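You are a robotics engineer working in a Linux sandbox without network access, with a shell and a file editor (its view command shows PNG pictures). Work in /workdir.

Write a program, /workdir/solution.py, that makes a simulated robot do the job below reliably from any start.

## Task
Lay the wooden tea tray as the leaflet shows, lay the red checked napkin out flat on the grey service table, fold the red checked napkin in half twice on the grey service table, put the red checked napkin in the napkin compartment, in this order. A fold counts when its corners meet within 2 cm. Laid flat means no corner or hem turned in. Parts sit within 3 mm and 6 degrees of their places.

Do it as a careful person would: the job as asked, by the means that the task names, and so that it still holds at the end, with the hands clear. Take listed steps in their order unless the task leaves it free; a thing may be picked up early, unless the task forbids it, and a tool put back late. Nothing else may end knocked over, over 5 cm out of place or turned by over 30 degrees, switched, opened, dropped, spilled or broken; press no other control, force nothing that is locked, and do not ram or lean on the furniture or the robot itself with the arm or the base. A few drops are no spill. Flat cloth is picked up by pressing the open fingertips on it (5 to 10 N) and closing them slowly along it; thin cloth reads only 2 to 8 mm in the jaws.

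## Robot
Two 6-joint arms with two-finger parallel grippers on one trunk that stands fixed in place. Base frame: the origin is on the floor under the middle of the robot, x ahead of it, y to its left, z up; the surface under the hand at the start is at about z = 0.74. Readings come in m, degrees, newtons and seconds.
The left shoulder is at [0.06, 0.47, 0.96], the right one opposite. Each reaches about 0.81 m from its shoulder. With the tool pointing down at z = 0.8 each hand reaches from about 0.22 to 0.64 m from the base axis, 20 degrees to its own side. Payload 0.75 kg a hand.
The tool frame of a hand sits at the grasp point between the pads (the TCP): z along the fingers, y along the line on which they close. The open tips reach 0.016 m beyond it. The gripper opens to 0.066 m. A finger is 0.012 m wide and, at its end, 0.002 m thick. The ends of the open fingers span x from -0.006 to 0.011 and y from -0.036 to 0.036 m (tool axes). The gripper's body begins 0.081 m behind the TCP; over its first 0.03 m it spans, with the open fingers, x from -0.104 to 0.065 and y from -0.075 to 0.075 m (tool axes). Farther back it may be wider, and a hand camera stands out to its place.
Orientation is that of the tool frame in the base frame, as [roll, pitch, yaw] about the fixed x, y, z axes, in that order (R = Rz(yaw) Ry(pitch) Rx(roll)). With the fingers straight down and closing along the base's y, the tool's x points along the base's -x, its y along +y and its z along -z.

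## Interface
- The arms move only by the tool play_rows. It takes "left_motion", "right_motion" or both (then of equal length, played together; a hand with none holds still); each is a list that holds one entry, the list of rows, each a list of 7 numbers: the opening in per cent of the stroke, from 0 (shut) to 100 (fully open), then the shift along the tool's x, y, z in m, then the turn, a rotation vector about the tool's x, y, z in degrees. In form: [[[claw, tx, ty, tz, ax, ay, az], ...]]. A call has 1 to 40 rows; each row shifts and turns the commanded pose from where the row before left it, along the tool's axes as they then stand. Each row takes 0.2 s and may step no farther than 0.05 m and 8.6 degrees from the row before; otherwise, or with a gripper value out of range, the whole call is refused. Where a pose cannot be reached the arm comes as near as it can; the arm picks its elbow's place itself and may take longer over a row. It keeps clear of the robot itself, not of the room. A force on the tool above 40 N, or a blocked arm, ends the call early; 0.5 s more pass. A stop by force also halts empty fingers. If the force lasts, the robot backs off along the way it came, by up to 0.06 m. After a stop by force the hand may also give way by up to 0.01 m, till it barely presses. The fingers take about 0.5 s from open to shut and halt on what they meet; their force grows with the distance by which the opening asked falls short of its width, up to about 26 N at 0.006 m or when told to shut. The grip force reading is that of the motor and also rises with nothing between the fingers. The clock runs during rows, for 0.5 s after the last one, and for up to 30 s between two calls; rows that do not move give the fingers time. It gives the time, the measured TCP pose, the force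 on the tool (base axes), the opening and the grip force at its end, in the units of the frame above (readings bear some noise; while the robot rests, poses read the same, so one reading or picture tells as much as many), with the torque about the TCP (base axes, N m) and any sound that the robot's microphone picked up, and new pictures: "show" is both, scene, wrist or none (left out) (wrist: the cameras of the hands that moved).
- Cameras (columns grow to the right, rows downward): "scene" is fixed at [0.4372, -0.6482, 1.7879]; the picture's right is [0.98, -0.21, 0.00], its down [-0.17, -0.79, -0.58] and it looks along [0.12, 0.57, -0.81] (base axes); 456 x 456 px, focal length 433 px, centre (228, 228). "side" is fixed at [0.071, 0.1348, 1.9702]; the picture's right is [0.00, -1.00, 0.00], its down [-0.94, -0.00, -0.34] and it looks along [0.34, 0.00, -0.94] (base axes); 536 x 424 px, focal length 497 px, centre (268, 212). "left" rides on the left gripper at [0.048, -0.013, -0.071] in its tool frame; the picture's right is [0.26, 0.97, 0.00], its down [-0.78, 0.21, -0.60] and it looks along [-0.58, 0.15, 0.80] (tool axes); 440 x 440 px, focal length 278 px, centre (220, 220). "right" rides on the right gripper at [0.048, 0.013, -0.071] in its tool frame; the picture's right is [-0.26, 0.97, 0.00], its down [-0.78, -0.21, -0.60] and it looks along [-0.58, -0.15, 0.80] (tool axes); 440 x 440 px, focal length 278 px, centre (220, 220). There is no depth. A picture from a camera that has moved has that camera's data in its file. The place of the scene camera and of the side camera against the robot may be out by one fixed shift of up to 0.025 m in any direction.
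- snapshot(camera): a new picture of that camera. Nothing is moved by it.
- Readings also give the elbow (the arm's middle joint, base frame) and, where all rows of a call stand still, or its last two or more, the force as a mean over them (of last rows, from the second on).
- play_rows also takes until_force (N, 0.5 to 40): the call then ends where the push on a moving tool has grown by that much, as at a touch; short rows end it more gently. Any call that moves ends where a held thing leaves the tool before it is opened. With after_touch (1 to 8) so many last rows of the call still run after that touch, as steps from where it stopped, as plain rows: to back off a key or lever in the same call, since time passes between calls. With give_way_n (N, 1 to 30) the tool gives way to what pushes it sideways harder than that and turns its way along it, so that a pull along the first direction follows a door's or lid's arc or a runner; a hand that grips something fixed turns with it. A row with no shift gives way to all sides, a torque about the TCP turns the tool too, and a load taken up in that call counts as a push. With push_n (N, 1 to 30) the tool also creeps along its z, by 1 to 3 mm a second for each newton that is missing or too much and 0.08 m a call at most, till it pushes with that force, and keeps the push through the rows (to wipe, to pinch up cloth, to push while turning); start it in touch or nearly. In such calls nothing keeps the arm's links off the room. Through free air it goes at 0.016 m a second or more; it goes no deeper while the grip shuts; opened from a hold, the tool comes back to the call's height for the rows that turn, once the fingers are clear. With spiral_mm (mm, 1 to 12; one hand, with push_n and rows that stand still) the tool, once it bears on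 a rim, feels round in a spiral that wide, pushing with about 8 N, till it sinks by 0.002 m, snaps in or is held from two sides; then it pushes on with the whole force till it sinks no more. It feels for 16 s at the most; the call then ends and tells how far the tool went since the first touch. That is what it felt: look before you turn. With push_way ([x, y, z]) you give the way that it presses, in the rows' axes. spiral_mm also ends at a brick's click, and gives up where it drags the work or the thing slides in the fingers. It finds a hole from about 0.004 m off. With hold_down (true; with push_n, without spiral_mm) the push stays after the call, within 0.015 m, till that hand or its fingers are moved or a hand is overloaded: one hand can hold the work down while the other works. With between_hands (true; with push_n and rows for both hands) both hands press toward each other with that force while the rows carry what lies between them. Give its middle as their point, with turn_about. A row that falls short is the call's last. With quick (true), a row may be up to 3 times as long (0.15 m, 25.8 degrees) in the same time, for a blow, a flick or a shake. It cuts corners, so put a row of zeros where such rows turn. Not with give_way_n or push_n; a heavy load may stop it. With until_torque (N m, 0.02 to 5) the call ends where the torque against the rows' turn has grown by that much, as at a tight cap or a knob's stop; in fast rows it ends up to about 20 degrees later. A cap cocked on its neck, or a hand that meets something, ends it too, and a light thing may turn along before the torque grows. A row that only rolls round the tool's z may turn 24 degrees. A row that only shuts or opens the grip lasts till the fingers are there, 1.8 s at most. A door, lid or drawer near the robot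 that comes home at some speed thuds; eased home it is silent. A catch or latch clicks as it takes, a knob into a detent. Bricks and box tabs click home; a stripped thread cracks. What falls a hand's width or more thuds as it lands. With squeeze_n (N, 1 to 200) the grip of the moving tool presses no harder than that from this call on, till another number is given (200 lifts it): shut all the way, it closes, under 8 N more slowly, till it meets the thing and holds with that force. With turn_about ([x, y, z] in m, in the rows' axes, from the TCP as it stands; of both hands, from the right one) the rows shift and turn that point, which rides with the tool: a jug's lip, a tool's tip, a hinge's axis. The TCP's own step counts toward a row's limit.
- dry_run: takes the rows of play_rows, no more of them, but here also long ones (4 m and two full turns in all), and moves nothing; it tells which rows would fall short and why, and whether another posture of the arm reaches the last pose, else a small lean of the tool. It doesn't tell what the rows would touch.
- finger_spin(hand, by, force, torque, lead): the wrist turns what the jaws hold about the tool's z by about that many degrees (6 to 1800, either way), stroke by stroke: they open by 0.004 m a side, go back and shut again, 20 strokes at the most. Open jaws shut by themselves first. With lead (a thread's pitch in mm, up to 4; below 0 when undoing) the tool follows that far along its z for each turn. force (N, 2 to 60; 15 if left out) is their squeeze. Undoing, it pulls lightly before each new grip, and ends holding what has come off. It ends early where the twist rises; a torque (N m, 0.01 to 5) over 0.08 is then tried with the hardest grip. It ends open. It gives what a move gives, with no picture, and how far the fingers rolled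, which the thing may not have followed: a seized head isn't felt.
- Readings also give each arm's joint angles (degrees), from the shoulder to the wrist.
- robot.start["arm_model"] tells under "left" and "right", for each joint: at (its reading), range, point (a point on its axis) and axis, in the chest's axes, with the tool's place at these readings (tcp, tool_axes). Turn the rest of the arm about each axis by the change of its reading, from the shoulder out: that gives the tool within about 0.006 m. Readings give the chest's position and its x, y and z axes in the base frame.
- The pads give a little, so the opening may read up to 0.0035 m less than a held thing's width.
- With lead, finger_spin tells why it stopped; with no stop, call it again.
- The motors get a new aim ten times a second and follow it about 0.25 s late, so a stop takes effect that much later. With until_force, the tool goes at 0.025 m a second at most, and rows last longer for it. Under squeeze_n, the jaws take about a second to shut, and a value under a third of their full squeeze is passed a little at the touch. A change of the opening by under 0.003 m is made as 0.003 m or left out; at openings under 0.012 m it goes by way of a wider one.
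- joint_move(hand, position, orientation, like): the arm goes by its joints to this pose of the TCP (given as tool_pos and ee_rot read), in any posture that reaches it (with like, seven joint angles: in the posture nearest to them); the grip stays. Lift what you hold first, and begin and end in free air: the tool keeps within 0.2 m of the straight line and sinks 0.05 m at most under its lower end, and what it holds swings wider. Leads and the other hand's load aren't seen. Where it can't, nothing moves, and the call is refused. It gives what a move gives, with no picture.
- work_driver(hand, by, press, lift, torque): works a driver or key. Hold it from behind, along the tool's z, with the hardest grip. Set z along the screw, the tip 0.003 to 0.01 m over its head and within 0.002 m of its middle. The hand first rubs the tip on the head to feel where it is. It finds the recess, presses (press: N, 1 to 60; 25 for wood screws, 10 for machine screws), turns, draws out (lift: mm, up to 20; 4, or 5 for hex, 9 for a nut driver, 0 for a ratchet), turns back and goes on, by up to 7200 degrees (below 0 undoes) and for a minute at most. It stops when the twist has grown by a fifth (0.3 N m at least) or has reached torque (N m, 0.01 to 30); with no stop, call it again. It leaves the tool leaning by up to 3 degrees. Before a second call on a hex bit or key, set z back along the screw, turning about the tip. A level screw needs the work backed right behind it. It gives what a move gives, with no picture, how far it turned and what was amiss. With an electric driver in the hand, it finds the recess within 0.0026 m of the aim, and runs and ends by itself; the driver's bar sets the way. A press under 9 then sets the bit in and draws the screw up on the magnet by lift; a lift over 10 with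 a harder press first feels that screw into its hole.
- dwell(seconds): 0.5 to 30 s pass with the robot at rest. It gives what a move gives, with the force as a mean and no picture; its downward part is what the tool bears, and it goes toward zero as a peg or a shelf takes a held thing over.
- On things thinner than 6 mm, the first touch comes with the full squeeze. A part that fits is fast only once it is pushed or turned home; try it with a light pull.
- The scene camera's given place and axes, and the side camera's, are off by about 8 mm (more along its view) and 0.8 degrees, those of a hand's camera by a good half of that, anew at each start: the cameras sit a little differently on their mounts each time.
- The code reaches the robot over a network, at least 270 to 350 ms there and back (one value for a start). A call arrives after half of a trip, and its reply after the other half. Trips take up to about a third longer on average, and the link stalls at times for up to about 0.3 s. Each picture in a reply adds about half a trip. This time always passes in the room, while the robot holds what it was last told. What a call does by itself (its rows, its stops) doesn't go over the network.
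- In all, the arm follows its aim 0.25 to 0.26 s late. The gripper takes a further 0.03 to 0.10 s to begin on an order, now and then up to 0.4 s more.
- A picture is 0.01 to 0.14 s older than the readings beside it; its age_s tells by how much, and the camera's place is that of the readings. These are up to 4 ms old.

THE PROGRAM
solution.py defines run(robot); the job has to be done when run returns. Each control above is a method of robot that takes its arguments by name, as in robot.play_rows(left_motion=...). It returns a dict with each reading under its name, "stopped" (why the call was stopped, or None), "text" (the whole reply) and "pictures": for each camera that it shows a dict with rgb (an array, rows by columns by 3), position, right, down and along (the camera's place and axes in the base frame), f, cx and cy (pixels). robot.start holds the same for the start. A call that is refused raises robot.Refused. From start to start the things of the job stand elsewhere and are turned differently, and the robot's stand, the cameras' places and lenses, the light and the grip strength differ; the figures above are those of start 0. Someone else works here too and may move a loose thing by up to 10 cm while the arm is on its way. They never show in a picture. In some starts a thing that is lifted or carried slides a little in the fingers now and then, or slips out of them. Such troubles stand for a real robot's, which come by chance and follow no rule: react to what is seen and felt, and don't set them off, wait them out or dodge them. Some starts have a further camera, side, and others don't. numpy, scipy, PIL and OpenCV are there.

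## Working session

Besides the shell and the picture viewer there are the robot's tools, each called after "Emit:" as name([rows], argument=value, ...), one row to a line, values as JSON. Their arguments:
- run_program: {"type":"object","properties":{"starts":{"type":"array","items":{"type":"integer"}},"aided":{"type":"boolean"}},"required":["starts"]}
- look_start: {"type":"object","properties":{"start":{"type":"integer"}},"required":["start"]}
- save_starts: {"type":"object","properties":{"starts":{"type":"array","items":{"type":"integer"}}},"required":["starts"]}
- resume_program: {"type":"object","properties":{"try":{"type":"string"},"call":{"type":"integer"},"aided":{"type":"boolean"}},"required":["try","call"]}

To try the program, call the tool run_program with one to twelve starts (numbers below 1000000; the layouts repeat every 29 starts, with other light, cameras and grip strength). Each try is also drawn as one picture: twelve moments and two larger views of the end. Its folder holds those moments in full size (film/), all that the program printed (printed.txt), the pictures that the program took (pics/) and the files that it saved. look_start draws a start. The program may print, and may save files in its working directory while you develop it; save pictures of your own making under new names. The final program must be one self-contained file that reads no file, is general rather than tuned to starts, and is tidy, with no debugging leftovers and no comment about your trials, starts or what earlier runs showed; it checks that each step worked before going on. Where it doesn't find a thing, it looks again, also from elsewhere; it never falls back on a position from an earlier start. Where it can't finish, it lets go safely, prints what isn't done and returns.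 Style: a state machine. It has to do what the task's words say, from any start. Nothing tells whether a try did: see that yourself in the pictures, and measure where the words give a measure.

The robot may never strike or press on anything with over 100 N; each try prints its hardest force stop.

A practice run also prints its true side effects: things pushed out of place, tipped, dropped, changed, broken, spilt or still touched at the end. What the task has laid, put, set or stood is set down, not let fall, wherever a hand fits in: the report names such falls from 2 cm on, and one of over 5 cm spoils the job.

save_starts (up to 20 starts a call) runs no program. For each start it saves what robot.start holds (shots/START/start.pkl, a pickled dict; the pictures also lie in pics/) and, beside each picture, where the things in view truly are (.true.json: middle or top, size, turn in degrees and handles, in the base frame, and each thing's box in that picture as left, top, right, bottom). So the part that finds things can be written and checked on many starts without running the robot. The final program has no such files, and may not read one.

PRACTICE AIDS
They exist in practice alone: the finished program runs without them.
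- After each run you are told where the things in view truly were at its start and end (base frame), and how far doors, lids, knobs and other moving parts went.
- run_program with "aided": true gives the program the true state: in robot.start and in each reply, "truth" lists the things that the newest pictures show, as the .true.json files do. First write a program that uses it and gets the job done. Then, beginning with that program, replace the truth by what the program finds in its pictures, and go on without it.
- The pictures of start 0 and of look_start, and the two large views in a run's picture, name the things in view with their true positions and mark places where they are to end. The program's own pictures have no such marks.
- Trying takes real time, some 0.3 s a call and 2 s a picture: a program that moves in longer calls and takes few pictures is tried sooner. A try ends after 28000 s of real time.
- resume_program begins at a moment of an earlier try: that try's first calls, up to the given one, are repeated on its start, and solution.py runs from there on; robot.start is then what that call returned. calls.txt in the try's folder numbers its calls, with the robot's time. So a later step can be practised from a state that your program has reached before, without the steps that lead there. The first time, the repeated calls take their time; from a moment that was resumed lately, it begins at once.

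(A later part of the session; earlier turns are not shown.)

Emit:
run_program(starts=[203,204,205,206,207,209,210,211,212,213,214,169], aided=true)

```text
start 203: the program ran to its end; ended at 286 s after 115 calls; force stops 0; side effects: none; picture: runs/038_start203/film.png
truly, at the start (base frame, m): small steel teapot middle [0.478, 0.561, 0.78], turned -167.0 degrees; tea infuser middle [0.414, 0.401, 0.764], turned 21.0 degrees; teapot lid middle [0.389, 0.273, 0.755], turned -89.0 degrees; clay cup middle [0.594, 0.275, 0.771], turned 3.0 degrees; red checked napkin middle [0.438, 0.042, 0.74], its own corners [[0.287, 0.223, 0.741], [0.26, -0.099, 0.741], [0.582, -0.131, 0.741], [0.608, 0.191, 0.741]], 100% lying open; grey service table top [0.57, 0.09, 0.74], turned -90.0 degrees; napkin compartment top [0.369, -0.255, 0.746], turned -90.0 degrees; wooden tea tray middle [0.438, -0.255, 0.753], turned -90.0 degrees
truly, at the end (base frame, m): small steel teapot middle [0.478, 0.561, 0.78], turned -167.0 degrees; tea infuser middle [0.414, 0.401, 0.764], turned 21.0 degrees; teapot lid middle [0.389, 0.273, 0.755], turned -89.0 degrees; clay cup middle [0.594, 0.275, 0.771], turned 3.0 degrees; red checked napkin middle [0.369, -0.262, 0.75], its own corners [[0.444, -0.179, 0.747], [0.435, -0.18, 0.75], [0.433, -0.181, 0.749], [0.436, -0.179, 0.748]], 27% lying open; grey service table top [0.57, 0.09, 0.74], turned -90.0 degrees; napkin compartment top [0.369, -0.255, 0.746], turned -90.0 degrees; wooden tea tray middle [0.438, -0.255, 0.753], turned -90.0 degrees
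Done. | real 775

start 204: the program ran to its end; ended at 163 s after 67 calls; force stops 0; side effects: none; picture: runs/038_start204/film.png
truly, at the start (base frame, m): small steel teapot middle [0.582, 0.383, 0.78], turned -118.0 degrees; tea infuser middle [0.389, 0.274, 0.764], turned -2.0 degrees; teapot lid middle [0.504, 0.215, 0.755], turned 153.0 degrees; clay cup middle [0.332, 0.457, 0.771], turned 33.0 degrees; red checked napkin middle [0.413, 0.005, 0.74], its own corners [[0.242, 0.167, 0.741], [0.253, -0.156, 0.741], [0.576, -0.151, 0.741], [0.564, 0.172, 0.741]], 100% lying open; grey service table top [0.57, 0.04, 0.74], turned -90.0 degrees; napkin compartment top [0.369, -0.305, 0.746], turned -90.0 degrees; wooden tea tray middle [0.438, -0.305, 0.753], turned -90.0 degrees
truly, at the end (base frame, m): small steel teapot middle [0.582, 0.383, 0.78], turned -118.0 degrees; tea infuser middle [0.389, 0.274, 0.764], turned -2.0 degrees; teapot lid middle [0.504, 0.215, 0.755], turned 153.0 degrees; clay cup middle [0.332, 0.457, 0.771], turned 33.0 degrees; red checked napkin middle [0.42, 0.102, 0.747], its own corners [[0.481, -0.011, 0.741], [0.481, -0.004, 0.742], [0.543, 0.132, 0.741], [0.453, 0.155, 0.741]], 33% lying open; grey service table top [0.57, 0.04, 0.74], turned -90.0 degrees; napkin compartment top [0.369, -0.305, 0.746], turned -90.0 degrees; wooden tea tray middle [0.438, -0.305, 0.753], turned -90.0 degrees
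Not done: fold the napkin twice; put the napkin in its compartment | real 417

start 205: the program ran to its end; ended at 324 s after 138 calls; force stops 0; side effects: none; picture: runs/038_start205/film.png
truly, at the start (base frame, m): small steel teapot middle [0.498, 0.237, 0.78], turned -171.0 degrees; tea infuser middle [0.292, 0.216, 0.764], turned 12.0 degrees; teapot lid middle [0.288, 0.348, 0.755], turned 26.0 degrees; clay cup middle [0.427, 0.385, 0.771], turned -132.0 degrees; red checked napkin middle [0.414, 0.011, 0.74], its own corners [[0.22, 0.147, 0.741], [0.278, -0.171, 0.741], [0.597, -0.12, 0.741], [0.539, 0.198, 0.741]], 100% lying open; grey service table top [0.52, 0.04, 0.74], turned -90.0 degrees; napkin compartment top [0.319, -0.305, 0.746], turned -90.0 degrees; wooden tea tray middle [0.388, -0.305, 0.753], turned -90.0 degrees; tea tray leaflet middle [0.705, -0.183, 0.873], turned -98.0 degrees
truly, at the end (base frame, m): small steel teapot middle [0.526, 0.243, 0.78], turned -164.0 degrees; tea infuser middle [0.292, 0.216, 0.764], turned 12.0 degrees; teapot lid middle [0.288, 0.348, 0.755], turned 26.0 degrees; clay cup middle [0.427, 0.385, 0.771], turned -132.0 degrees; red checked napkin middle [0.326, -0.308, 0.75], its own corners [[0.393, -0.226, 0.747], [0.391, -0.234, 0.75], [0.419, -0.244, 0.746], [0.39, -0.225, 0.747]], 28% lying open; grey service table top [0.52, 0.04, 0.74], turned -90.0 degrees; napkin compartment top [0.319, -0.305, 0.746], turned -90.0 degrees; wooden tea tray middle [0.388, -0.305, 0.753], turned -90.0 degrees
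Done. | real 894

start 206: the program ran to its end; ended at 325 s after 151 calls; force stops 0; side effects: none; picture: runs/038_start206/film.png
truly, at the start (base frame, m): small steel teapot middle [0.762, 0.454, 0.78], turned 132.0 degrees; tea infuser middle [0.436, 0.349, 0.764], turned -46.0 degrees; teapot lid middle [0.539, 0.218, 0.755], turned -156.0 degrees; clay cup middle [0.579, 0.334, 0.771], turned -178.0 degrees; red checked napkin middle [0.46, 0.023, 0.74], its own corners [[0.298, 0.195, 0.741], [0.291, -0.128, 0.741], [0.613, -0.142, 0.741], [0.621, 0.181, 0.741]], 100% lying open; grey service table top [0.62, 0.04, 0.74], turned -90.0 degrees; napkin compartment top [0.419, -0.305, 0.746], turned -90.0 degrees
truly, at the end (base frame, m): small steel teapot middle [0.762, 0.454, 0.78], turned 132.0 degrees; tea infuser middle [0.436, 0.349, 0.764], turned -46.0 degrees; teapot lid middle [0.539, 0.218, 0.755], turned -156.0 degrees; clay cup middle [0.579, 0.334, 0.771], turned -178.0 degrees; red checked napkin middle [0.423, -0.306, 0.751], its own corners [[0.479, -0.234, 0.747], [0.509, -0.24, 0.748], [0.51, -0.232, 0.747], [0.495, -0.23, 0.747]], 27% lying open; grey service table top [0.62, 0.04, 0.74], turned -90.0 degrees; napkin compartment top [0.419, -0.305, 0.746], turned -90.0 degrees; wooden tea tray middle [0.488, -0.305, 0.753], turned -90.0 degrees
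Done. | real 878

start 207: the program ran to its end; ended at 257 s after 109 calls; force stops 0; side effects: none; picture: runs/038_start207/film.png
truly, at the start (base frame, m): small steel teapot middle [0.674, 0.226, 0.78], turned 164.0 degrees; tea infuser middle [0.432, 0.202, 0.764], turned 110.0 degrees; teapot lid middle [0.312, 0.279, 0.755], turned -58.0 degrees; clay cup middle [0.292, 0.39, 0.771], turned -156.0 degrees; red checked napkin middle [0.374, 0.016, 0.74], its own corners [[0.199, 0.174, 0.741], [0.218, -0.148, 0.741], [0.541, -0.136, 0.741], [0.522, 0.187, 0.741]], 100% lying open; grey service table top [0.52, 0.04, 0.74], turned -90.0 degrees; napkin compartment top [0.319, -0.305, 0.746], turned -90.0 degrees; wooden tea tray middle [0.388, -0.305, 0.753], turned -90.0 degrees; tea tray leaflet middle [0.714, -0.095, 0.873], turned -101.0 degrees
truly, at the end (base frame, m): small steel teapot middle [0.674, 0.226, 0.78], turned 164.0 degrees; tea infuser middle [0.514, 0.2, 0.764], turned 104.0 degrees; teapot lid middle [0.312, 0.279, 0.755], turned -58.0 degrees; clay cup middle [0.292, 0.39, 0.771], turned -156.0 degrees; red checked napkin middle [0.324, -0.303, 0.749], its own corners [[0.405, -0.223, 0.747], [0.392, -0.227, 0.75], [0.395, -0.227, 0.749], [0.398, -0.223, 0.748]], 27% lying open; grey service table top [0.52, 0.04, 0.74], turned -90.0 degrees; napkin compartment top [0.319, -0.305, 0.746], turned -90.0 degrees; wooden tea tray middle [0.388, -0.305, 0.753], turned -90.0 degrees
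Done. | real 667

start 209: the program ran to its end; ended at 242 s after 99 calls; force stops 0; side effects: none; picture: runs/038_start209/film.png
truly, at the start (base frame, m): small steel teapot middle [0.632, 0.411, 0.78], turned -107.0 degrees; tea infuser middle [0.369, 0.424, 0.764], turned -143.0 degrees; teapot lid middle [0.504, 0.427, 0.755], turned -7.0 degrees; clay cup middle [0.445, 0.268, 0.771], turned -31.0 degrees; red checked napkin middle [0.382, 0.054, 0.74], its own corners [[0.22, 0.226, 0.741], [0.213, -0.097, 0.74], [0.536, -0.111, 0.741], [0.543, 0.212, 0.741]], 100% lying open; grey service table top [0.57, 0.09, 0.74], turned -90.0 degrees; napkin compartment top [0.369, -0.255, 0.746], turned -90.0 degrees; wooden tea tray middle [0.438, -0.255, 0.753], turned -90.0 degrees
truly, at the end (base frame, m): small steel teapot middle [0.632, 0.411, 0.78], turned -107.0 degrees; tea infuser middle [0.369, 0.424, 0.764], turned -143.0 degrees; teapot lid middle [0.504, 0.427, 0.755], turned -7.0 degrees; clay cup middle [0.445, 0.268, 0.771], turned -31.0 degrees; red checked napkin middle [0.369, -0.258, 0.75], its own corners [[0.451, -0.182, 0.747], [0.437, -0.181, 0.749], [0.44, -0.182, 0.749], [0.449, -0.182, 0.748]], 26% lying open; grey service table top [0.57, 0.09, 0.74], turned -90.0 degrees; napkin compartment top [0.369, -0.255, 0.746], turned -90.0 degrees; wooden tea tray middle [0.438, -0.255, 0.753], turned -90.0 degrees
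Done. | real 642

start 210: the program ran to its end; ended at 242 s after 98 calls; force stops 0; side effects: none; picture: runs/038_start210/film.png
truly, at the start (base frame, m): small steel teapot middle [0.444, 0.266, 0.78], turned -73.0 degrees; tea infuser middle [0.314, 0.29, 0.764], turned 110.0 degrees; teapot lid middle [0.454, 0.403, 0.755], turned -89.0 degrees; clay cup middle [0.693, 0.258, 0.771], turned 122.0 degrees; red checked napkin middle [0.438, 0.034, 0.74], its own corners [[0.239, 0.162, 0.741], [0.31, -0.154, 0.741], [0.626, -0.089, 0.741], [0.555, 0.226, 0.741]], 100% lying open; grey service table top [0.52, 0.04, 0.74], turned -90.0 degrees; napkin compartment top [0.319, -0.305, 0.746], turned -90.0 degrees; wooden tea tray middle [0.388, -0.305, 0.753], turned -90.0 degrees; tea tray leaflet middle [0.751, -0.067, 0.873], turned -90.0 degrees
truly, at the end (base frame, m): small steel teapot middle [0.459, 0.263, 0.78], turned -50.0 degrees; tea infuser middle [0.314, 0.29, 0.764], turned 110.0 degrees; teapot lid middle [0.454, 0.403, 0.755], turned -89.0 degrees; clay cup middle [0.693, 0.258, 0.771], turned 122.0 degrees; red checked napkin middle [0.32, -0.308, 0.75], its own corners [[0.395, -0.229, 0.747], [0.39, -0.23, 0.75], [0.393, -0.229, 0.749], [0.391, -0.228, 0.747]], 26% lying open; grey service table top [0.52, 0.04, 0.74], turned -90.0 degrees; napkin compartment top [0.319, -0.305, 0.746], turned -90.0 degrees; wooden tea tray middle [0.388, -0.305, 0.753], turned -90.0 degrees
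Done. | real 645

start 211: the program ran to its end; ended at 374 s after 172 calls; force stops 0; side effects: none; picture: runs/038_start211/film.png
truly, at the start (base frame, m): small steel teapot middle [0.56, 0.443, 0.78], turned 32.0 degrees; tea infuser middle [0.292, 0.388, 0.764], turned -69.0 degrees; teapot lid middle [0.387, 0.442, 0.755], turned -68.0 degrees; clay cup middle [0.42, 0.318, 0.771], turned -158.0 degrees; red checked napkin middle [0.433, 0.08, 0.741], its own corners [[0.254, 0.235, 0.741], [0.279, -0.087, 0.741], [0.601, -0.069, 0.744], [0.577, 0.253, 0.741]], 100% lying open; grey service table top [0.52, 0.04, 0.74], turned -90.0 degrees; napkin compartment top [0.319, -0.305, 0.746], turned -90.0 degrees; wooden tea tray middle [0.388, -0.305, 0.753], turned -90.0 degrees
truly, at the end (base frame, m): small steel teapot middle [0.56, 0.443, 0.78], turned 32.0 degrees; tea infuser middle [0.292, 0.388, 0.764], turned -69.0 degrees; teapot lid middle [0.387, 0.442, 0.755], turned -68.0 degrees; clay cup middle [0.42, 0.318, 0.771], turned -158.0 degrees; red checked napkin middle [0.325, -0.314, 0.754], its own corners [[0.382, -0.255, 0.747], [0.388, -0.227, 0.748], [0.387, -0.228, 0.747], [0.382, -0.227, 0.747]], 25% lying open; grey service table top [0.52, 0.04, 0.74], turned -90.0 degrees; napkin compartment top [0.319, -0.305, 0.746], turned -90.0 degrees; wooden tea tray middle [0.388, -0.305, 0.753], turned -90.0 degrees
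Done. | real 997

start 212: the program ran to its end; ended at 254 s after 96 calls; force stops 0; side effects: none; picture: runs/038_start212/film.png
truly, at the start (base frame, m): small steel teapot middle [0.533, 0.534, 0.78], turned -125.0 degrees; tea infuser middle [0.425, 0.307, 0.764], turned 35.0 degrees; teapot lid middle [0.285, 0.337, 0.755], turned 0.0 degrees; clay cup middle [0.36, 0.516, 0.771], turned 153.0 degrees; red checked napkin middle [0.439, 0.065, 0.74], its own corners [[0.236, 0.186, 0.741], [0.317, -0.126, 0.741], [0.631, -0.052, 0.741], [0.55, 0.261, 0.741]], 100% lying open; grey service table top [0.57, 0.09, 0.74], turned -90.0 degrees; napkin compartment top [0.369, -0.255, 0.746], turned -90.0 degrees; wooden tea tray middle [0.438, -0.255, 0.753], turned -90.0 degrees
truly, at the end (base frame, m): small steel teapot middle [0.533, 0.534, 0.78], turned -125.0 degrees; tea infuser middle [0.425, 0.307, 0.764], turned 35.0 degrees; teapot lid middle [0.285, 0.337, 0.755], turned 0.0 degrees; clay cup middle [0.36, 0.516, 0.771], turned 153.0 degrees; red checked napkin middle [0.371, -0.267, 0.752], its own corners [[0.443, -0.19, 0.747], [0.439, -0.193, 0.75], [0.446, -0.187, 0.748], [0.439, -0.187, 0.747]], 26% lying open; grey service table top [0.57, 0.09, 0.74], turned -90.0 degrees; napkin compartment top [0.369, -0.255, 0.746], turned -90.0 degrees; wooden tea tray middle [0.438, -0.255, 0.753], turned -90.0 degrees
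Done. | real 672

start 213: the program ran to its end; ended at 259 s after 107 calls; force stops 0; side effects: none; picture: runs/038_start213/film.png
truly, at the start (base frame, m): small steel teapot middle [0.668, 0.233, 0.78], turned 18.0 degrees; tea infuser middle [0.474, 0.214, 0.764], turned -36.0 degrees; teapot lid middle [0.388, 0.38, 0.755], turned 98.0 degrees; clay cup middle [0.506, 0.352, 0.771], turned -106.0 degrees; red checked napkin middle [0.382, -0.008, 0.74], its own corners [[0.198, 0.141, 0.741], [0.233, -0.18, 0.741], [0.555, -0.151, 0.741], [0.52, 0.17, 0.741]], 100% lying open; grey service table top [0.52, 0.04, 0.74], turned -90.0 degrees; napkin compartment top [0.319, -0.305, 0.746], turned -90.0 degrees; wooden tea tray middle [0.388, -0.305, 0.753], turned -90.0 degrees
truly, at the end (base frame, m): small steel teapot middle [0.668, 0.233, 0.78], turned 18.0 degrees; tea infuser middle [0.517, 0.211, 0.764], turned -47.0 degrees; teapot lid middle [0.388, 0.38, 0.755], turned 98.0 degrees; clay cup middle [0.506, 0.352, 0.771], turned -106.0 degrees; red checked napkin middle [0.314, -0.31, 0.752], its own corners [[0.382, -0.241, 0.747], [0.393, -0.236, 0.749], [0.392, -0.237, 0.748], [0.393, -0.238, 0.747]], 26% lying open; grey service table top [0.52, 0.04, 0.74], turned -90.0 degrees; napkin compartment top [0.319, -0.305, 0.746], turned -90.0 degrees; wooden tea tray middle [0.388, -0.305, 0.753], turned -90.0 degrees
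Done. | real 722

start 214: the program ran to its end; ended at 384 s after 171 calls; force stops 0; side effects: none; picture: runs/038_start214/film.png
truly, at the start (base frame, m): small steel teapot middle [0.554, 0.366, 0.78], turned 119.0 degrees; tea infuser middle [0.407, 0.377, 0.764], turned -174.0 degrees; teapot lid middle [0.228, 0.207, 0.755], turned -99.0 degrees; clay cup middle [0.293, 0.43, 0.771], turned -39.0 degrees; red checked napkin middle [0.421, 0.075, 0.74], its own corners [[0.322, 0.29, 0.741], [0.212, -0.014, 0.741], [0.514, -0.13, 0.741], [0.624, 0.174, 0.741]], 100% lying open; grey service table top [0.52, 0.04, 0.74], turned -90.0 degrees; napkin compartment top [0.319, -0.305, 0.746], turned -90.0 degrees; wooden tea tray middle [0.388, -0.305, 0.753], turned -90.0 degrees
truly, at the end (base frame, m): small steel teapot middle [0.554, 0.366, 0.78], turned 119.0 degrees; tea infuser middle [0.407, 0.377, 0.764], turned -174.0 degrees; teapot lid middle [0.228, 0.207, 0.755], turned -99.0 degrees; clay cup middle [0.293, 0.43, 0.771], turned -39.0 degrees; red checked napkin middle [0.323, -0.294, 0.749], its own corners [[0.398, -0.215, 0.747], [0.387, -0.221, 0.75], [0.391, -0.211, 0.749], [0.398, -0.21, 0.747]], 27% lying open; grey service table top [0.52, 0.04, 0.74], turned -90.0 degrees; napkin compartment top [0.319, -0.305, 0.746], turned -90.0 degrees; wooden tea tray middle [0.388, -0.305, 0.753], turned -90.0 degrees; tea tray leaflet middle [0.698, -0.271, 0.873], turned -88.0 degrees
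Done. | real 1001

start 169: the program ran to its end; ended at 320 s after 139 calls; force stops 0; side effects: none; picture: runs/038_start169/film.png
truly, at the start (base frame, m): small steel teapot middle [0.588, 0.442, 0.78], turned 53.0 degrees; tea infuser middle [0.51, 0.288, 0.764], turned 6.0 degrees; teapot lid middle [0.339, 0.27, 0.755], turned -105.0 degrees; clay cup middle [0.45, 0.42, 0.771], turned -104.0 degrees; red checked napkin middle [0.435, 0.051, 0.741], its own corners [[0.327, 0.257, 0.755], [0.231, -0.048, 0.741], [0.538, -0.149, 0.741], [0.632, 0.16, 0.741]], 100% lying open; grey service table top [0.52, 0.04, 0.74], turned -90.0 degrees; napkin compartment top [0.319, -0.305, 0.746], turned -90.0 degrees; wooden tea tray middle [0.388, -0.305, 0.753], turned -90.0 degrees
truly, at the end (base frame, m): small steel teapot middle [0.588, 0.442, 0.78], turned 53.0 degrees; tea infuser middle [0.51, 0.288, 0.764], turned 6.0 degrees; teapot lid middle [0.339, 0.27, 0.755], turned -105.0 degrees; clay cup middle [0.45, 0.42, 0.771], turned -104.0 degrees; red checked napkin middle [0.331, -0.311, 0.752], its own corners [[0.407, -0.243, 0.747], [0.413, -0.244, 0.75], [0.415, -0.241, 0.749], [0.408, -0.243, 0.748]], 26% lying open; grey service table top [0.52, 0.04, 0.74], turned -90.0 degrees; napkin compartment top [0.319, -0.305, 0.746], turned -90.0 degrees; wooden tea tray middle [0.388, -0.305, 0.753], turned -90.0 degrees
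Done. | real 886
```

```bash
cd /workdir/dev; python3 score.py 038; for s in 204 206 211 205 214; do echo == $s; cat ../runs/038_start$s/out.txt | cut -c1-200; done; grep -h under ../runs/038_*/out.txt | tr '\n' ' '
```

```text
169 L24 pot 786.6 +143° cup 652.3 z -33,-74 | F1 -6,4 | -1,7 | F2 15 > 14 > 8 | 0,-1 | 8,4 | -12,-9 > 1,0 | 2,3 | -7,-2 | box 15,0 -5,-25 | st 9,-27 17,-24 | drags 1 nudges 0
      fold_again: a pinch hasn't taken the napkin as i x 1
203 L0 pot 854.7 -77° cup 459.1 z -33,-74 | F1 -6,4 | -1,4 | F2 10 > 10 > 11 > 11 | 1,7 | 1,3 | 3,-3 > -8,0 | -2,-1 | 3,2 | box -1,-6 -10,-28 | st 19,-26 | drags 0 nudges 0
204 L1 pot 727.6 -28° cup 719.0 z -33,-74 | F1 -7,6 | -3,6 | F2 168 > 168 > 168 | -166,-28 | -136,62 | -23,-90 > -166,-28 | -136,62 | -23,-90 | box | st 18,-27 | drags 0 nudges 0
      check_second_fold: the napkin doesn't lie folded x 3
      Not done: fold the napkin twice; put the napkin  x 1
205 L2 pot 586.0 -74° cup 619.3 z -33,-74 | F1 1,2 | 3,4 | F2 40 > 40 > 35 | 2,6 | 26,-18 | -33,22 > -3,1 | 28,-10 | -29,19 | box 8,1 -3,-31 | st 17,-25 20,-26 | drags 1 nudges 0
      fold_again: the lower layer of the napkin hasn't x 1
206 L3 pot 811.6 +222° cup 565.1 z -33,-74 | F1 -5,6 | 1,5 | F2 46 > 43 > 31 | 27,7 | -1,16 | -17,-5 > 16,4 | 1,8 | -15,2 | box 7,1 -11,-28 | st 19,-26 18,-24 | drags 1 nudges 0
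      fold_again: the lower layer of the napkin hasn't x 1
207 L4 pot 595.9 +254° cup 652.1 z -33,-74 | F1 -8,4 | -1,4 | F2 8 > 9 > 14 | -1,4 | 5,1 | -4,-3 > -7,0 | 3,0 | 3,4 | box 4,3 -11,-32 | st 18,-26 | drags 1 nudges 0
209 L6 pot 710.5 -17° cup 459.1 z -33,-74 | F1 -10,5 | 0,5 | F2 11 > 14 > 14 | 4,4 | 8,2 | 2,-5 > -2,0 | 3,-1 | 9,0 | box -1,-4 -13,-31 | st 19,-25 | drags 1 nudges 0
210 L7 pot 607.0 +40° cup 529.1 z -33,-74 | F1 -6,2 | 0,5 | F2 9 > 9 > 6 | -3,7 | 4,5 | -4,-2 > -4,1 | 3,1 | -2,1 | box 2,-3 -15,-33 | st 19,-26 | drags 1 nudges 0
211 L8 pot 785.4 +122° cup 553.6 z -33,-74 | F1 -5,7 | -4,8 | F2 38 > 30 > 29 | 14,22 | 3,6 | -14,-4 > 0,28 | -1,-1 | -5,1 | box 0,-9 -15,-22 | st 17,-22 10,-27 | drags 1 nudges 0
      fold_once: a pinch hasn't taken the napkin as it x 1
      fold_again: the lower layer of the napkin hasn't x 1
212 L9 pot 827.2 -35° cup 720.1 z -33,-74 | F1 -7,2 | 0,5 | F2 12 > 11 > 9 | -4,7 | 10,3 | -10,-3 > -4,3 | 7,6 | -7,0 | box 2,-14 -15,-22 | st 18,-25 | drags 1 nudges 0
213 L10 pot 599.1 +108° cup 583.2 z -33,-74 | F1 -8,2 | 0,3 | F2 11 > 11 > 12 | 8,6 | 5,2 | 0,-2 > 11,3 | -1,-1 | 1,-1 | box -5,-3 -11,-28 | st 20,-25 | drags 1 nudges 0
214 L11 pot 707.6 +209° cup 690.0 z -33,-74 | F1 0,5 | 0,14 | F2 9 > 9 > 8 > 16 | 6,6 | 6,5 | -1,0 > 0,5 | 4,10 | 7,1 | box 2,9 -13,-22 | st 16,-26 19,-20 | drags 2 nudges 0
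      fold_again: the lower layer of the napkin hasn't x 1
== 204
  saw6 c 410,6 yaw 0 size 335,329 sides 326,324,327,324 area 0.996 hid 0.00 | T c 413,5 top 2 open 1.0 sides 322,323,323,323
   end left reach 10.0 strip 3.0 offset 2.0 1
   end right reach 19.5 strip 25.0 offset -6.2 1
   land 1.0 -0.4
   shut w 18 24 drift 0.3 -1.2
  saw2 c 374,63 yaw -0 size 171,329 sides 164,330,165,312 area 0.499 hid 0.00 | T c 376,60 top 15 open 0.53 -7,6 | -3,6
   end left reach 4.0 strip 19.0 offset 1.3 1
   end right reach 9.0 strip 13.0 offset 2.8 1
   land -1.7 2.5
   land -1.7 0.1
   land 0.5 0.5
   balanced 0.3 2.2 along 0.8 0.8 (4, 20)
   shut w 21 24 drift -1.0 -1.6
   stripes 18,-27
  ! gap 8
   under 1.03
  ! gap 8
  ! gap 6
   held w 21 21
  saw3 c 432,103 yaw 0 size 214,223 sides 177,157,153,216 area 0.307 hid 0.00 | T c 420,102 top 33 open 0.33 -166,-28 | -136,62 | -23,-90 MAX 168
check_second_fold: the napkin doesn't lie folded twice
  saw3 c 432,103 yaw -1 size 214,222 sides 187,150,154,215 area 0.307 hid 0.00 | T c 420,102 top 33 open 0.33 -166,-28 | -136,62 | -23,-90 MAX 168
check_second_fold: the napkin doesn't lie folded twice
  saw3 c 432,103 yaw 0 size 214,222 sides 178,156,154,215 area 0.307 hid 0.00 | T c 420,102 top 33 open 0.33 -166,-28 | -136,62 | -23,-90 MAX 168
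check_second_fold: the napkin doesn't lie folded twice
Not done: fold the napkin twice; put the napkin in its compartment
== 206
  saw6 c 460,23 yaw -3 size 335,329 sides 325,324,326,324 area 0.996 hid 0.00 | T c 460,23 top 2 open 1.0 sides 323,323,322,323
   drag left 131,135 20 by 6,-21
   drag right 131,-111 30 by 12,-21
  saw6 c 473,4 yaw -4 size 333,329 sides 324,324,323,320 area 0.989 hid 0.00 | T c 474,4 top 2 open 1.0 sides 322,324,321,322
   end left reach 9.5 strip 3.0 offset 2.8 1
   end right reach 21.0 strip 25.0 offset -3.5 1
   land 1.0 1.2
   shut w 25 22 drift 0.0 -1.8
  saw2 c 391,63 yaw 0 size 172,329 sides 162,329,161,314 area 0.504 hid 0.00 | T c 393,61 top 15 open 0.53 -5,6 | 1,5
   end left reach -0.5 strip 19.0 offset 1.0 1
   end right reach 15.0 strip 16.0 offset 1.3 1
   land -3.0 0.3
   land -1.2 1.6
   land 1.3 -2.2
   land 2.3 2.3
   balanced 2.0 3.4 along -0.1 1.0 (4, 22)
   shut w 18 15 drift -1.6 -0.6
   stripes 19,-26
  ! gap 9
   under 2.28
fold_again: the lower layer of the napkin hasn't come up
  saw2 c 392,56 yaw 9 size 171,315 sides 163,311,161,299 area 0.474 hid 0.00 | T c 394,56 top 17 open 0.51 -16,-12 | -3,12
   end left reach 3.0 strip 15.5 offset -2.0 1
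   end right reach 7.5 strip 17.0 offset 9.0 1
   land 3.8 -1.1
   land 0.8 -0.9
   balanced -0.2 -0.8 along -0.3 1.2 (4, 22)
   shut w 47 63 drift -2.2 -1.6
   stripes 18,-24
   under 0.98
  ! gap 9
   held w 18 22
  saw2 c 400,71 yaw -2 size 163,175 sides 155,172,159,160 area 0.247 hid 0.00 | T c 396,76 top 27 open 0.27 27,7 | -1,16 | -17,-5 MAX 46
  tray 1.00 [[0.4, -0.2, -0.5], [0.7, -0.2, -0.7]]
  saw2 c 417,26 yaw -6 size 164,171 sides 157,154,166,159 area 0.245 hid 0.00 | T c 414,24 top 27 open 0.28 -7,25 | -13,2 | 5,-16 MAX 43
   shovel True gap 21 fw -7 [-0.   -0.07 -1.  ] [-0.   -1.    0.07]
   in [5.7 9.3 0.9]
   spine w 22
  saw2 c 424,-306 yaw -4 size 159,165 sides 156,158,159,161 area 0.238 hid 0.00 | T c 423,-306 top 32 open 0.27 16,4 | 1,8 | -15,2 MAX 31
  in box 7,1 tray 2,1
  beyond -11,-28 folded True
Done.
== 211
  saw4 c 431,79 yaw 3 size 333,331 sides 325,324,323,325 area 0.989 hid 0.00 | T c 433,80 top 5 open 1.0 sides 324,323,323,323
   drag left -131,135 -20 by -50,-26
   drag right -111,-135 0 by -69,-28
  saw8 c 372,41 yaw -0 size 331,329 sides 323,321,324,327 area 0.990 hid 0.00 | T c 372,42 top 1 open 1.0 sides 321,323,322,324
   end left reach 10.0 strip 3.0 offset 2.3 1
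   end right reach 19.5 strip 25.0 offset -4.0 1
   land 1.1 0.8
   shut w 9 24 drift 0.3 -1.2
fold_once: a pinch hasn't taken the napkin as it should
  saw8 c 364,40 yaw -2 size 329,331 sides 318,322,323,325 area 0.983 hid 0.00 | T c 363,40 top 3 open 1.0 sides 317,323,321,323
  saw8 c 364,40 yaw -2 size 330,331 sides 319,322,323,325 area 0.983 hid 0.00 | T c 363,40 top 3 open 1.0 sides 317,323,321,323
   end left reach 8.5 strip 3.0 offset 0.8 1
   end right reach 20.0 strip 25.0 offset -5.7 1
   land 0.7 -0.4
   shut w 51 20 drift -0.7 -3.1
  saw2 c 376,60 yaw 1 size 171,329 sides 163,331,157,309 area 0.496 hid 0.00 | T c 378,58 top 15 open 0.52 -5,7 | -4,8
   end left reach 4.0 strip 20.0 offset -1.0 1
   end right reach 12.0 strip 15.0 offset 1.3 1
   land 1.8 -0.6
   land -3.2 0.7
   land 0.3 -0.3
   balanced 0.0 2.5 along -1.4 2.3 (4, 20)
   shut w 18 20 drift -2.0 -0.7
   stripes 17,-22
  ! gap 5
   under 2.13
fold_again: the lower layer of the napkin hasn't come up
  saw2 c 379,56 yaw 1 size 169,319 sides 166,315,155,284 area 0.465 hid 0.00 | T c 380,55 top 21 open 0.49 -21,-8 | -8,18
   end left reach 0.0 strip 22.5 offset 2.5 1
   end right reach 7.5 strip 12.5 offset 13.5 1
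   land -4.7 -1.5
   land -1.0 3.2
   land 0.8 -1.4
   balanced 0.0 0.4 along 0.8 1.0 (4, 22)
   shut w 31 46 drift -0.6 -0.9
   stripes 10,-27
   under 0.91
   held w 22 22
  saw2 c 388,81 yaw 1 size 170,163 sides 149,150,170,157 area 0.235 hid 0.00 | T c 381,73 top 31 open 0.25 14,22 | 3,6 | -14,-4 MAX 38
  tray 1.00 [[0.5, 0.5, -0.2], [0.5, 0.5, 0.0]]
  saw2 c 318,23 yaw 0 size 161,167 sides 161,148,148,164 area 0.233 hid 0.00 | T c 329,22 top 29 open 0.26 1,8 | -4,3 | 30,1 MAX 30
   shovel False gap 21 fw -9 [-0.   -0.07 -1.  ] [-0.   -1.    0.07]
   in [ 3.2 13.2  1.7]
   spine w 26
  saw2 c 318,-314 yaw 5 size 157,183 sides 150,159,151,164 area 0.236 hid 0.00 | T c 325,-314 top 40 open 0.25 0,28 | -1,-1 | -5,1 MAX 29
  in box 0,-9 tray 1,1
  beyond -15,-22 folded True
Done.
== 205
  saw6 c 411,12 yaw 10 size 333,333 sides 325,324,324,329 area 0.996 hid 0.00 | T c 414,11 top 2 open 1.0 sides 323,323,323,323
   drag left -111,135 0 by -16,3
   drag right -111,-135 0 by -66,-1
  saw10 c 376,-9 yaw 0 size 331,325 sides 325,321,317,322 area 0.973 hid 0.00 | T c 377,-9 top 3 open 1.0 sides 322,320,316,324
   end left reach 10.0 strip 3.0 offset 1.0 1
   end right reach 18.0 strip 25.0 offset -2.2 1
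   land 1.2 0.8
   shut w 30 33 drift -0.5 -2.4
  saw2 c 370,61 yaw 1 size 179,324 sides 147,316,162,312 area 0.496 hid 0.00 | T c 376,60 top 33 open 0.52 1,2 | 3,4
   end left reach -2.0 strip 21.0 offset -3.2 1
   end right reach 15.0 strip 15.0 offset 2.0 1
   land 0.0 2.6
   balanced 0.0 4.4 along 0.2 2.3 (8, 20)
   shut w 37 26 drift -1.4 0.1
   stripes 17,-25
   under 1.3
fold_again: the lower layer of the napkin hasn't come up
  saw2 c 377,63 yaw -6 size 172,304 sides 159,293,167,290 area 0.464 hid 0.00 | T c 381,61 top 21 open 0.49 -3,3 | 21,-13
   end left reach 3.0 strip 18.5 offset 7.8 1
   end right reach 6.0 strip 19.5 offset -14.2 1
   land 1.5 -0.3
   land -3.5 1.8
   land 1.0 -2.4
   balanced 0.0 -0.0 along 2.5 0.8 (4, 24)
   shut w 41 41 drift -1.6 -0.0
   stripes 20,-26
   under 0.98
   held w 19 37
  saw2 c 378,63 yaw -8 size 169,169 sides 163,165,125,170 area 0.242 hid 0.00 | T c 376,66 top 31 open 0.26 2,6 | 26,-18 | -33,22 MAX 40
  tray 1.00 [[0.8, -0.4, -0.4], [0.9, -0.4, -0.7]]
  saw2 c 310,30 yaw -2 size 175,171 sides 174,163,162,127 area 0.244 hid 0.00 | T c 310,25 top 30 open 0.26 -5,0 | 14,29 | -18,-36 MAX 40
   shovel True gap 21 fw 3 [-0.   -0.07 -1.  ] [-0.   -1.    0.07]
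   in [ 3.4 15.9  1.5]
   spine w 26
  saw2 c 325,-305 yaw -2 size 174,163 sides 175,139,152,138 area 0.244 hid 0.00 | T c 326,-308 top 31 open 0.28 -3,1 | 28,-10 | -29,19 MAX 35
  in box 8,1 tray 1,0
  beyond -3,-31 folded True
Done.
== 214
  saw6 c 419,73 yaw -21 size 335,330 sides 328,324,324,325 area 0.995 hid 0.00 | T c 421,75 top 2 open 1.0 sides 324,323,324,323
   drag left -111,135 0 by -106,-117
   drag right -111,-135 0 by -13,-133
  saw10 c 368,-17 yaw -2 size 325,324 sides 316,314,321,318 area 0.950 hid 0.00 | T c 367,-16 top 6 open 1.0 sides 312,311,321,324
   drag left 131,135 0 by 3,14
   drag right -111,-135 -10 by 4,-8
  saw10 c 372,-14 yaw 0 size 327,327 sides 317,316,323,323 area 0.965 hid 0.00 | T c 371,-11 top 4 open 1.0 sides 314,314,322,324
   end left reach 4.0 strip 3.0 offset -1.5 1
   end right reach 24.0 strip 25.0 offset -3.2 1
   land -0.4 1.4
   shut w 24 24 drift 0.2 -1.7
  saw2 c 373,65 yaw 1 size 173,329 sides 158,330,163,313 area 0.501 hid 0.00 | T c 376,65 top 15 open 0.53 0,5 | 0,14
   end left reach -0.5 strip 20.0 offset -0.5 1
   end right reach 16.5 strip 17.5 offset 4.0 1
   land 2.5 0.7
   land -3.0 -0.4
   land 0.5 1.8
   balanced -0.2 3.7 along 1.2 0.9 (8, 20)
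   shut w 38 24 drift -1.2 1.0
   stripes 16,-26
   under 1.45
fold_again: the lower layer of the napkin hasn't come up
  saw2 c 377,59 yaw 2 size 167,311 sides 162,313,162,295 area 0.464 hid 0.00 | T c 377,60 top 18 open 0.5 0,6 | 2,9
   end left reach 1.0 strip 22.5 offset 6.5 1
   end right reach 7.5 strip 12.5 offset 2.3 1
   land -3.0 0.1
   land -1.0 1.6
   balanced -1.7 3.3 along 0.2 1.1 (8, 20)
   shut w 18 34 drift -0.4 -0.5
   stripes 19,-20
   under 1.08
   held w 16 28
  saw2 c 385,74 yaw -1 size 164,165 sides 143,166,158,158 area 0.239 hid 0.00 | T c 383,72 top 25 open 0.26 6,6 | 6,5 | -1,0 MAX 9
  tray 1.00 [[0.3, -0.2, -0.4], [0.2, -0.2, -0.2]]
  saw2 c 301,25 yaw -18 size 164,164 sides 155,142,165,159 area 0.240 hid 0.00 | T c 306,25 top 23 open 0.26 -5,7 | -1,4 | -2,0 MAX 9
  saw2 c 313,25 yaw -5 size 164,165 sides 157,135,165,159 area 0.239 hid 0.00 | T c 317,27 top 21 open 0.26 -6,5 | -2,5 | -1,0 MAX 8
   shovel False gap 21 fw -5 [-0.   -0.07 -1.  ] [-0.   -1.    0.07]
   in [ 4.1 10.4  3.1]
   spine w 90
  saw2 c 318,-298 yaw 3 size 168,164 sides 167,153,155,164 area 0.246 hid 0.00 | T c 323,-294 top 28 open 0.27 0,5 | 4,10 | 7,1 MAX 16
  in box 2,9 tray 3,2
  beyond -13,-22 folded True
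Done.
   under 0.98    under 0.98    under 1.03    under 1.3    under 0.98    under 2.28    under 0.98    under 0.98    under 0.97    under 0.97    under 2.13    under 0.91    under 1.01    under 0.99    under 1.45    under 1.08 
```

```bash
cd /workdir/dev; cat common.py; cat show.py; cat harness.py
```

```text
import pickle, json, glob, os, numpy as np, cv2
from PIL import Image, ImageDraw
def load(s):
    return pickle.load(open(f'/workdir/shots/{s}/start.pkl','rb'))
def truth(s):
    d={}
    for f in glob.glob(f'/workdir/shots/{s}/pics/*.true.json'):
        for t in json.load(open(f))['things']: d[t['name']]=t
    return d
def sheet(ims, cols, path, labels=None, scale=1):
    ims=[np.asarray(i) for i in ims]
    ims=[np.dstack([i]*3) if i.ndim==2 else i for i in ims]
    if scale!=1: ims=[cv2.resize(i,None,fx=scale,fy=scale,interpolation=cv2.INTER_CUBIC if scale>1 else cv2.INTER_AREA) for i in ims]
    h=max(i.shape[0] for i in ims); w=max(i.shape[1] for i in ims)
    rows=(len(ims)+cols-1)//cols
    S=np.zeros((rows*h,cols*w,3),np.uint8)
    for k,i in enumerate(ims):
        r,c=divmod(k,cols); S[r*h:r*h+i.shape[0],c*w:c*w+i.shape[1]]=i
        if labels: cv2.putText(S,str(labels[k]),(c*w+4,r*h+16),0,0.55,(255,255,0),1,cv2.LINE_AA)
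    Image.fromarray(S).save(path)
def proj(p,X):
    d=np.asarray(X,float)-p['position']; z=d@p['along']
    return np.stack([p['cx']+p['f']*(d@p['right'])/z,p['cy']+p['f']*(d@p['down'])/z],-1)
def back(p,uv,z):
    uv=np.asarray(uv,float)
    d=np.asarray(p['along'])+((uv[...,0:1]-p['cx'])*p['right']+(uv[...,1:2]-p['cy'])*p['down'])/p['f']
    return p['position']+d*((z-p['position'][2])/d[...,2:3])
def circ(c,r,z,n=64):
    a=np.linspace(0,2*np.pi,n,endpoint=False); return np.stack([c[0]+r*np.cos(a),c[1]+r*np.sin(a),np.full(n,z)],1)
def crop(im,c,h,k,gain=1.0):
    M=np.array([[k,0,(h-c[0])*k],[0,k,(h-c[1])*k]],float)
    o=cv2.warpAffine(im,M,(int(2*h*k),int(2*h*k)),flags=cv2.INTER_CUBIC)
    return np.clip(o*gain,0,255).astype(np.uint8),(lambda uv:(np.asarray(uv)-c+h)*k)
def dots(im,uv,col=(255,255,0),r=1):
    for u in np.asarray(uv).reshape(-1,2):
        if np.all(np.abs(u)<1e4): cv2.circle(im,(int(round(u[0]*16)),int(round(u[1]*16))),r*16,col,-1,cv2.LINE_AA,4)
def ortho(p,x0,x1,y0,y1,z,res=0.001):
    """rows: x falling, columns: y falling (as the robot sees it)"""
    X,Y=np.meshgrid(np.arange(x1,x0,-res),np.arange(y1,y0,-res),indexing='ij')
    uv=proj(p,np.stack([X,Y,np.full_like(X,z)],-1)).astype(np.float32)
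    return cv2.remap(p['rgb'],uv[...,0]-0.5,uv[...,1]-0.5,cv2.INTER_CUBIC)
def readlog(path):
    path=sorted(glob.glob(path if path.startswith('/') else '/workdir/runs/'+path))[-1]
    L=pickle.load(open(path+'/log.pkl','rb'))
    for e in L:
        for p in e['pictures'].values(): p['rgb']=cv2.imdecode(p.pop('png'),1)
    return L
np.set_printoptions(precision=4,suppress=True,linewidth=200)
from scipy.spatial.transform import Rotation as _Rot
def views(L,lib,h):
    """calibrated views of a log: [(entry, View, tool)]"""
    Pose,View=lib['Pose'],lib['View']
    tool=lambda e:Pose(np.array(e[h+'_tool_pos']),_Rot.from_euler('xyz',e[h+'_ee_rot'],degrees=True).as_matrix())
    es=[e for e in L if h in e['pictures']]
    best=None
    for e in [e for e in es if e[h+'_grip_width']>.0655][:4]:
        m=tool(e).inverse()@View(e['pictures'][h]).camera; m.R=_Rot.from_matrix(m.R).as_matrix()
        r=lib['locate_camera'](e['pictures'][h],m,0.066)
        if best is None or r[1]>best[1]: best=r
    out=[]
    for e in es:
        v=View(e['pictures'][h],tool(e)@best[0]); lib['hide_fingers'](v,tool(e),e[h+'_grip_width']); out.append((e,v,tool(e)))
    return out
def truths(L):
    T={}
    for e in L:
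        for t in e.get('truth',[]): T[t['name']]=t
        e['T']=dict(T)
    for e in L: e['T']={**T,**e['T']}
def draw(v,pts,k=1,gain=1.3,c=None,h=220,mask=False):
    im=v.rgb.copy()
    if mask: im[...,2]=np.where(v.clear<.5,np.maximum(im[...,2],90),im[...,2])
    im,T=crop(im,np.array([220,220]) if c is None else c,h,k,gain)
    for P,col in zip(pts,[(255,255,0),(0,255,255),(255,0,255),(0,255,0)]*5): dots(im,T(v.project(P)),col)
    return im
def scatter(x,y,c=None,w=260,h=220,title=''):
    im=np.full((h,w,3),255,np.uint8); x=np.asarray(x,float); y=np.asarray(y,float); c=np.zeros(len(x),int) if c is None else np.asarray(c,int)
    x0,x1,y0,y1=x.min(),x.max(),y.min(),y.max(); U=lambda a:10+(a-x0)/(x1-x0+1e-12)*(w-20); V=lambda b:h-16-(b-y0)/(y1-y0+1e-12)*(h-36)
    cv2.line(im,(0,int(V(0))),(w,int(V(0))),(200,200,200)); cv2.line(im,(int(np.clip(U(0),-9,w+9)),0),(int(np.clip(U(0),-9,w+9)),h),(200,200,200))
    for a,b,k in zip(x,y,c): cv2.circle(im,(int(U(a)),int(V(b))),1,[(220,0,0),(0,0,220),(0,160,0),(200,0,200),(0,0,0)][k%5],-1)
    cv2.putText(im,'%s y %.3g..%.3g'%(title,y0,y1),(2,12),0,.4,(0,0,0)); cv2.putText(im,'x %.3g..%.3g'%(x0,x1),(2,h-3),0,.4,(0,0,0)); cv2.rectangle(im,(0,0),(w-1,h-1),(0,0,0))
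    return im
def rig_of(L,lib):
    class R_: pass
    r=R_(); r.start=L[0]
    if 'left' not in L[0]['pictures'] or 'right' not in L[0]['pictures']:
        r.start=dict(L[0],pictures={h:next(e for e in L if h in e['pictures'])['pictures'][h] for h in('left','right')})
    rig=lib['Rig'](r); ns=[e['notes'] for e in L if 'cal' in e.get('notes',{})]
    if ns:
        for h in ('left','right'): a=rig[h]; a.offsets,a.shift,p,R=ns[-1]['cal'][h]; a.mount=lib['Pose'](p,R)
        rig.tray=lib['Pose'](*ns[-1]['tray'])
    return rig
"""show.py RUN cam tag1,tag2 starts... : sheet of snapshots"""
import sys
from common import *
run,cam,tags=sys.argv[1:4]; ims=[]; lab=[]; tags=tags.split(',')
for s in sys.argv[4:]:
    L=readlog(f'{run}_start{s}')
    for t in tags:
        c=cam
        if ':' in t: c,t=t.split(':')
        k=-1
        if '#' in t: t,k=t.split('#'); k=int(k)
        es=[e for e in L if e['tag']==t and c in e['pictures']]
        if not es: ims.append(np.zeros((10,10,3),np.uint8)); lab.append(''); continue
        p=es[min(k,len(es)-1)]['pictures'][c]
        if c=='side': im=ortho(p,.17,.66,-.19,.39,.745,.0018)
        elif c=='scene':
            u=proj(p,[.42,.07,.8]); d=np.linalg.norm(p['position']-[.42,.07,.8]); h=p['f']*.27/d; im=crop(p['rgb'],u,h,150/h)[0]
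        else: im=cv2.resize(p['rgb'],(300,300),interpolation=cv2.INTER_AREA)
        ims.append(np.clip(im*(110/max(im.mean(),40))**.7,0,255).astype(np.uint8)); lab.append(f'{s} {t}')
sheet(ims,len(tags) if len(tags)>2 else 4 if len(tags)==2 else 5,'/workdir/view/a.png',lab)
"""Development only: records every reply of the robot."""
import pickle, time, sys, traceback, numpy as np, cv2
class Rec:
    def __init__(s,robot):
        s._r=robot; s.truth={}; s.fresh={}; s.start=robot.start; s.Refused=robot.Refused; s.log=[]; s.tag='start'; s.n=0; s.last=robot.start
        s._add('start',{},robot.start,0)
    def _add(s,name,kw,r,dt):
        e={k:v for k,v in r.items() if k!='pictures'}
        e['pictures']={c:dict({k:v for k,v in p.items() if k!='rgb'},png=cv2.imencode('.png',p['rgb'],[cv2.IMWRITE_PNG_COMPRESSION,1])[1]) for c,p in r.get('pictures',{}).items()}
        e.update(call=name,kw=kw,tag=s.tag,real=dt,n=s.n)
        if name=='snapshot':
            for k,v in s.last.items():
                if k not in e: e[k]=v
        else: s.last={k:v for k,v in r.items() if k not in('pictures','truth')}
        if 'truth' in r: s.truth={**s.truth,**{t['name']:t for t in r['truth']}}; s.fresh={t['name']:t for t in r['truth']}
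        s.log.append(e)
    def note(s,**kw): s.log[-1].setdefault('notes',{}).update(kw)
    def __getattr__(s,name):
        f=getattr(s._r,name)
        def g(**kw):
            t=time.time(); r=f(**kw); s.n+=1; s._add(name,kw,r,time.time()-t); return r
        return g
    def save(s): pickle.dump(s.log,open('log.pkl','wb'))
def wrap(fn):
    def run(robot):
        r=Rec(robot); out=sys.stdout; f=open('out.txt','w'); sys.stdout=f; t=time.time()
        try: fn(r)
        except Exception: traceback.print_exc(file=f); traceback.print_exc(file=out)
        finally:
            sys.stdout=out; f.close(); r.save()
            L=open('out.txt').read().strip().split('\n'); print(L[-1][:200],'| real %.0f'%(time.time()-t))
    return run
```

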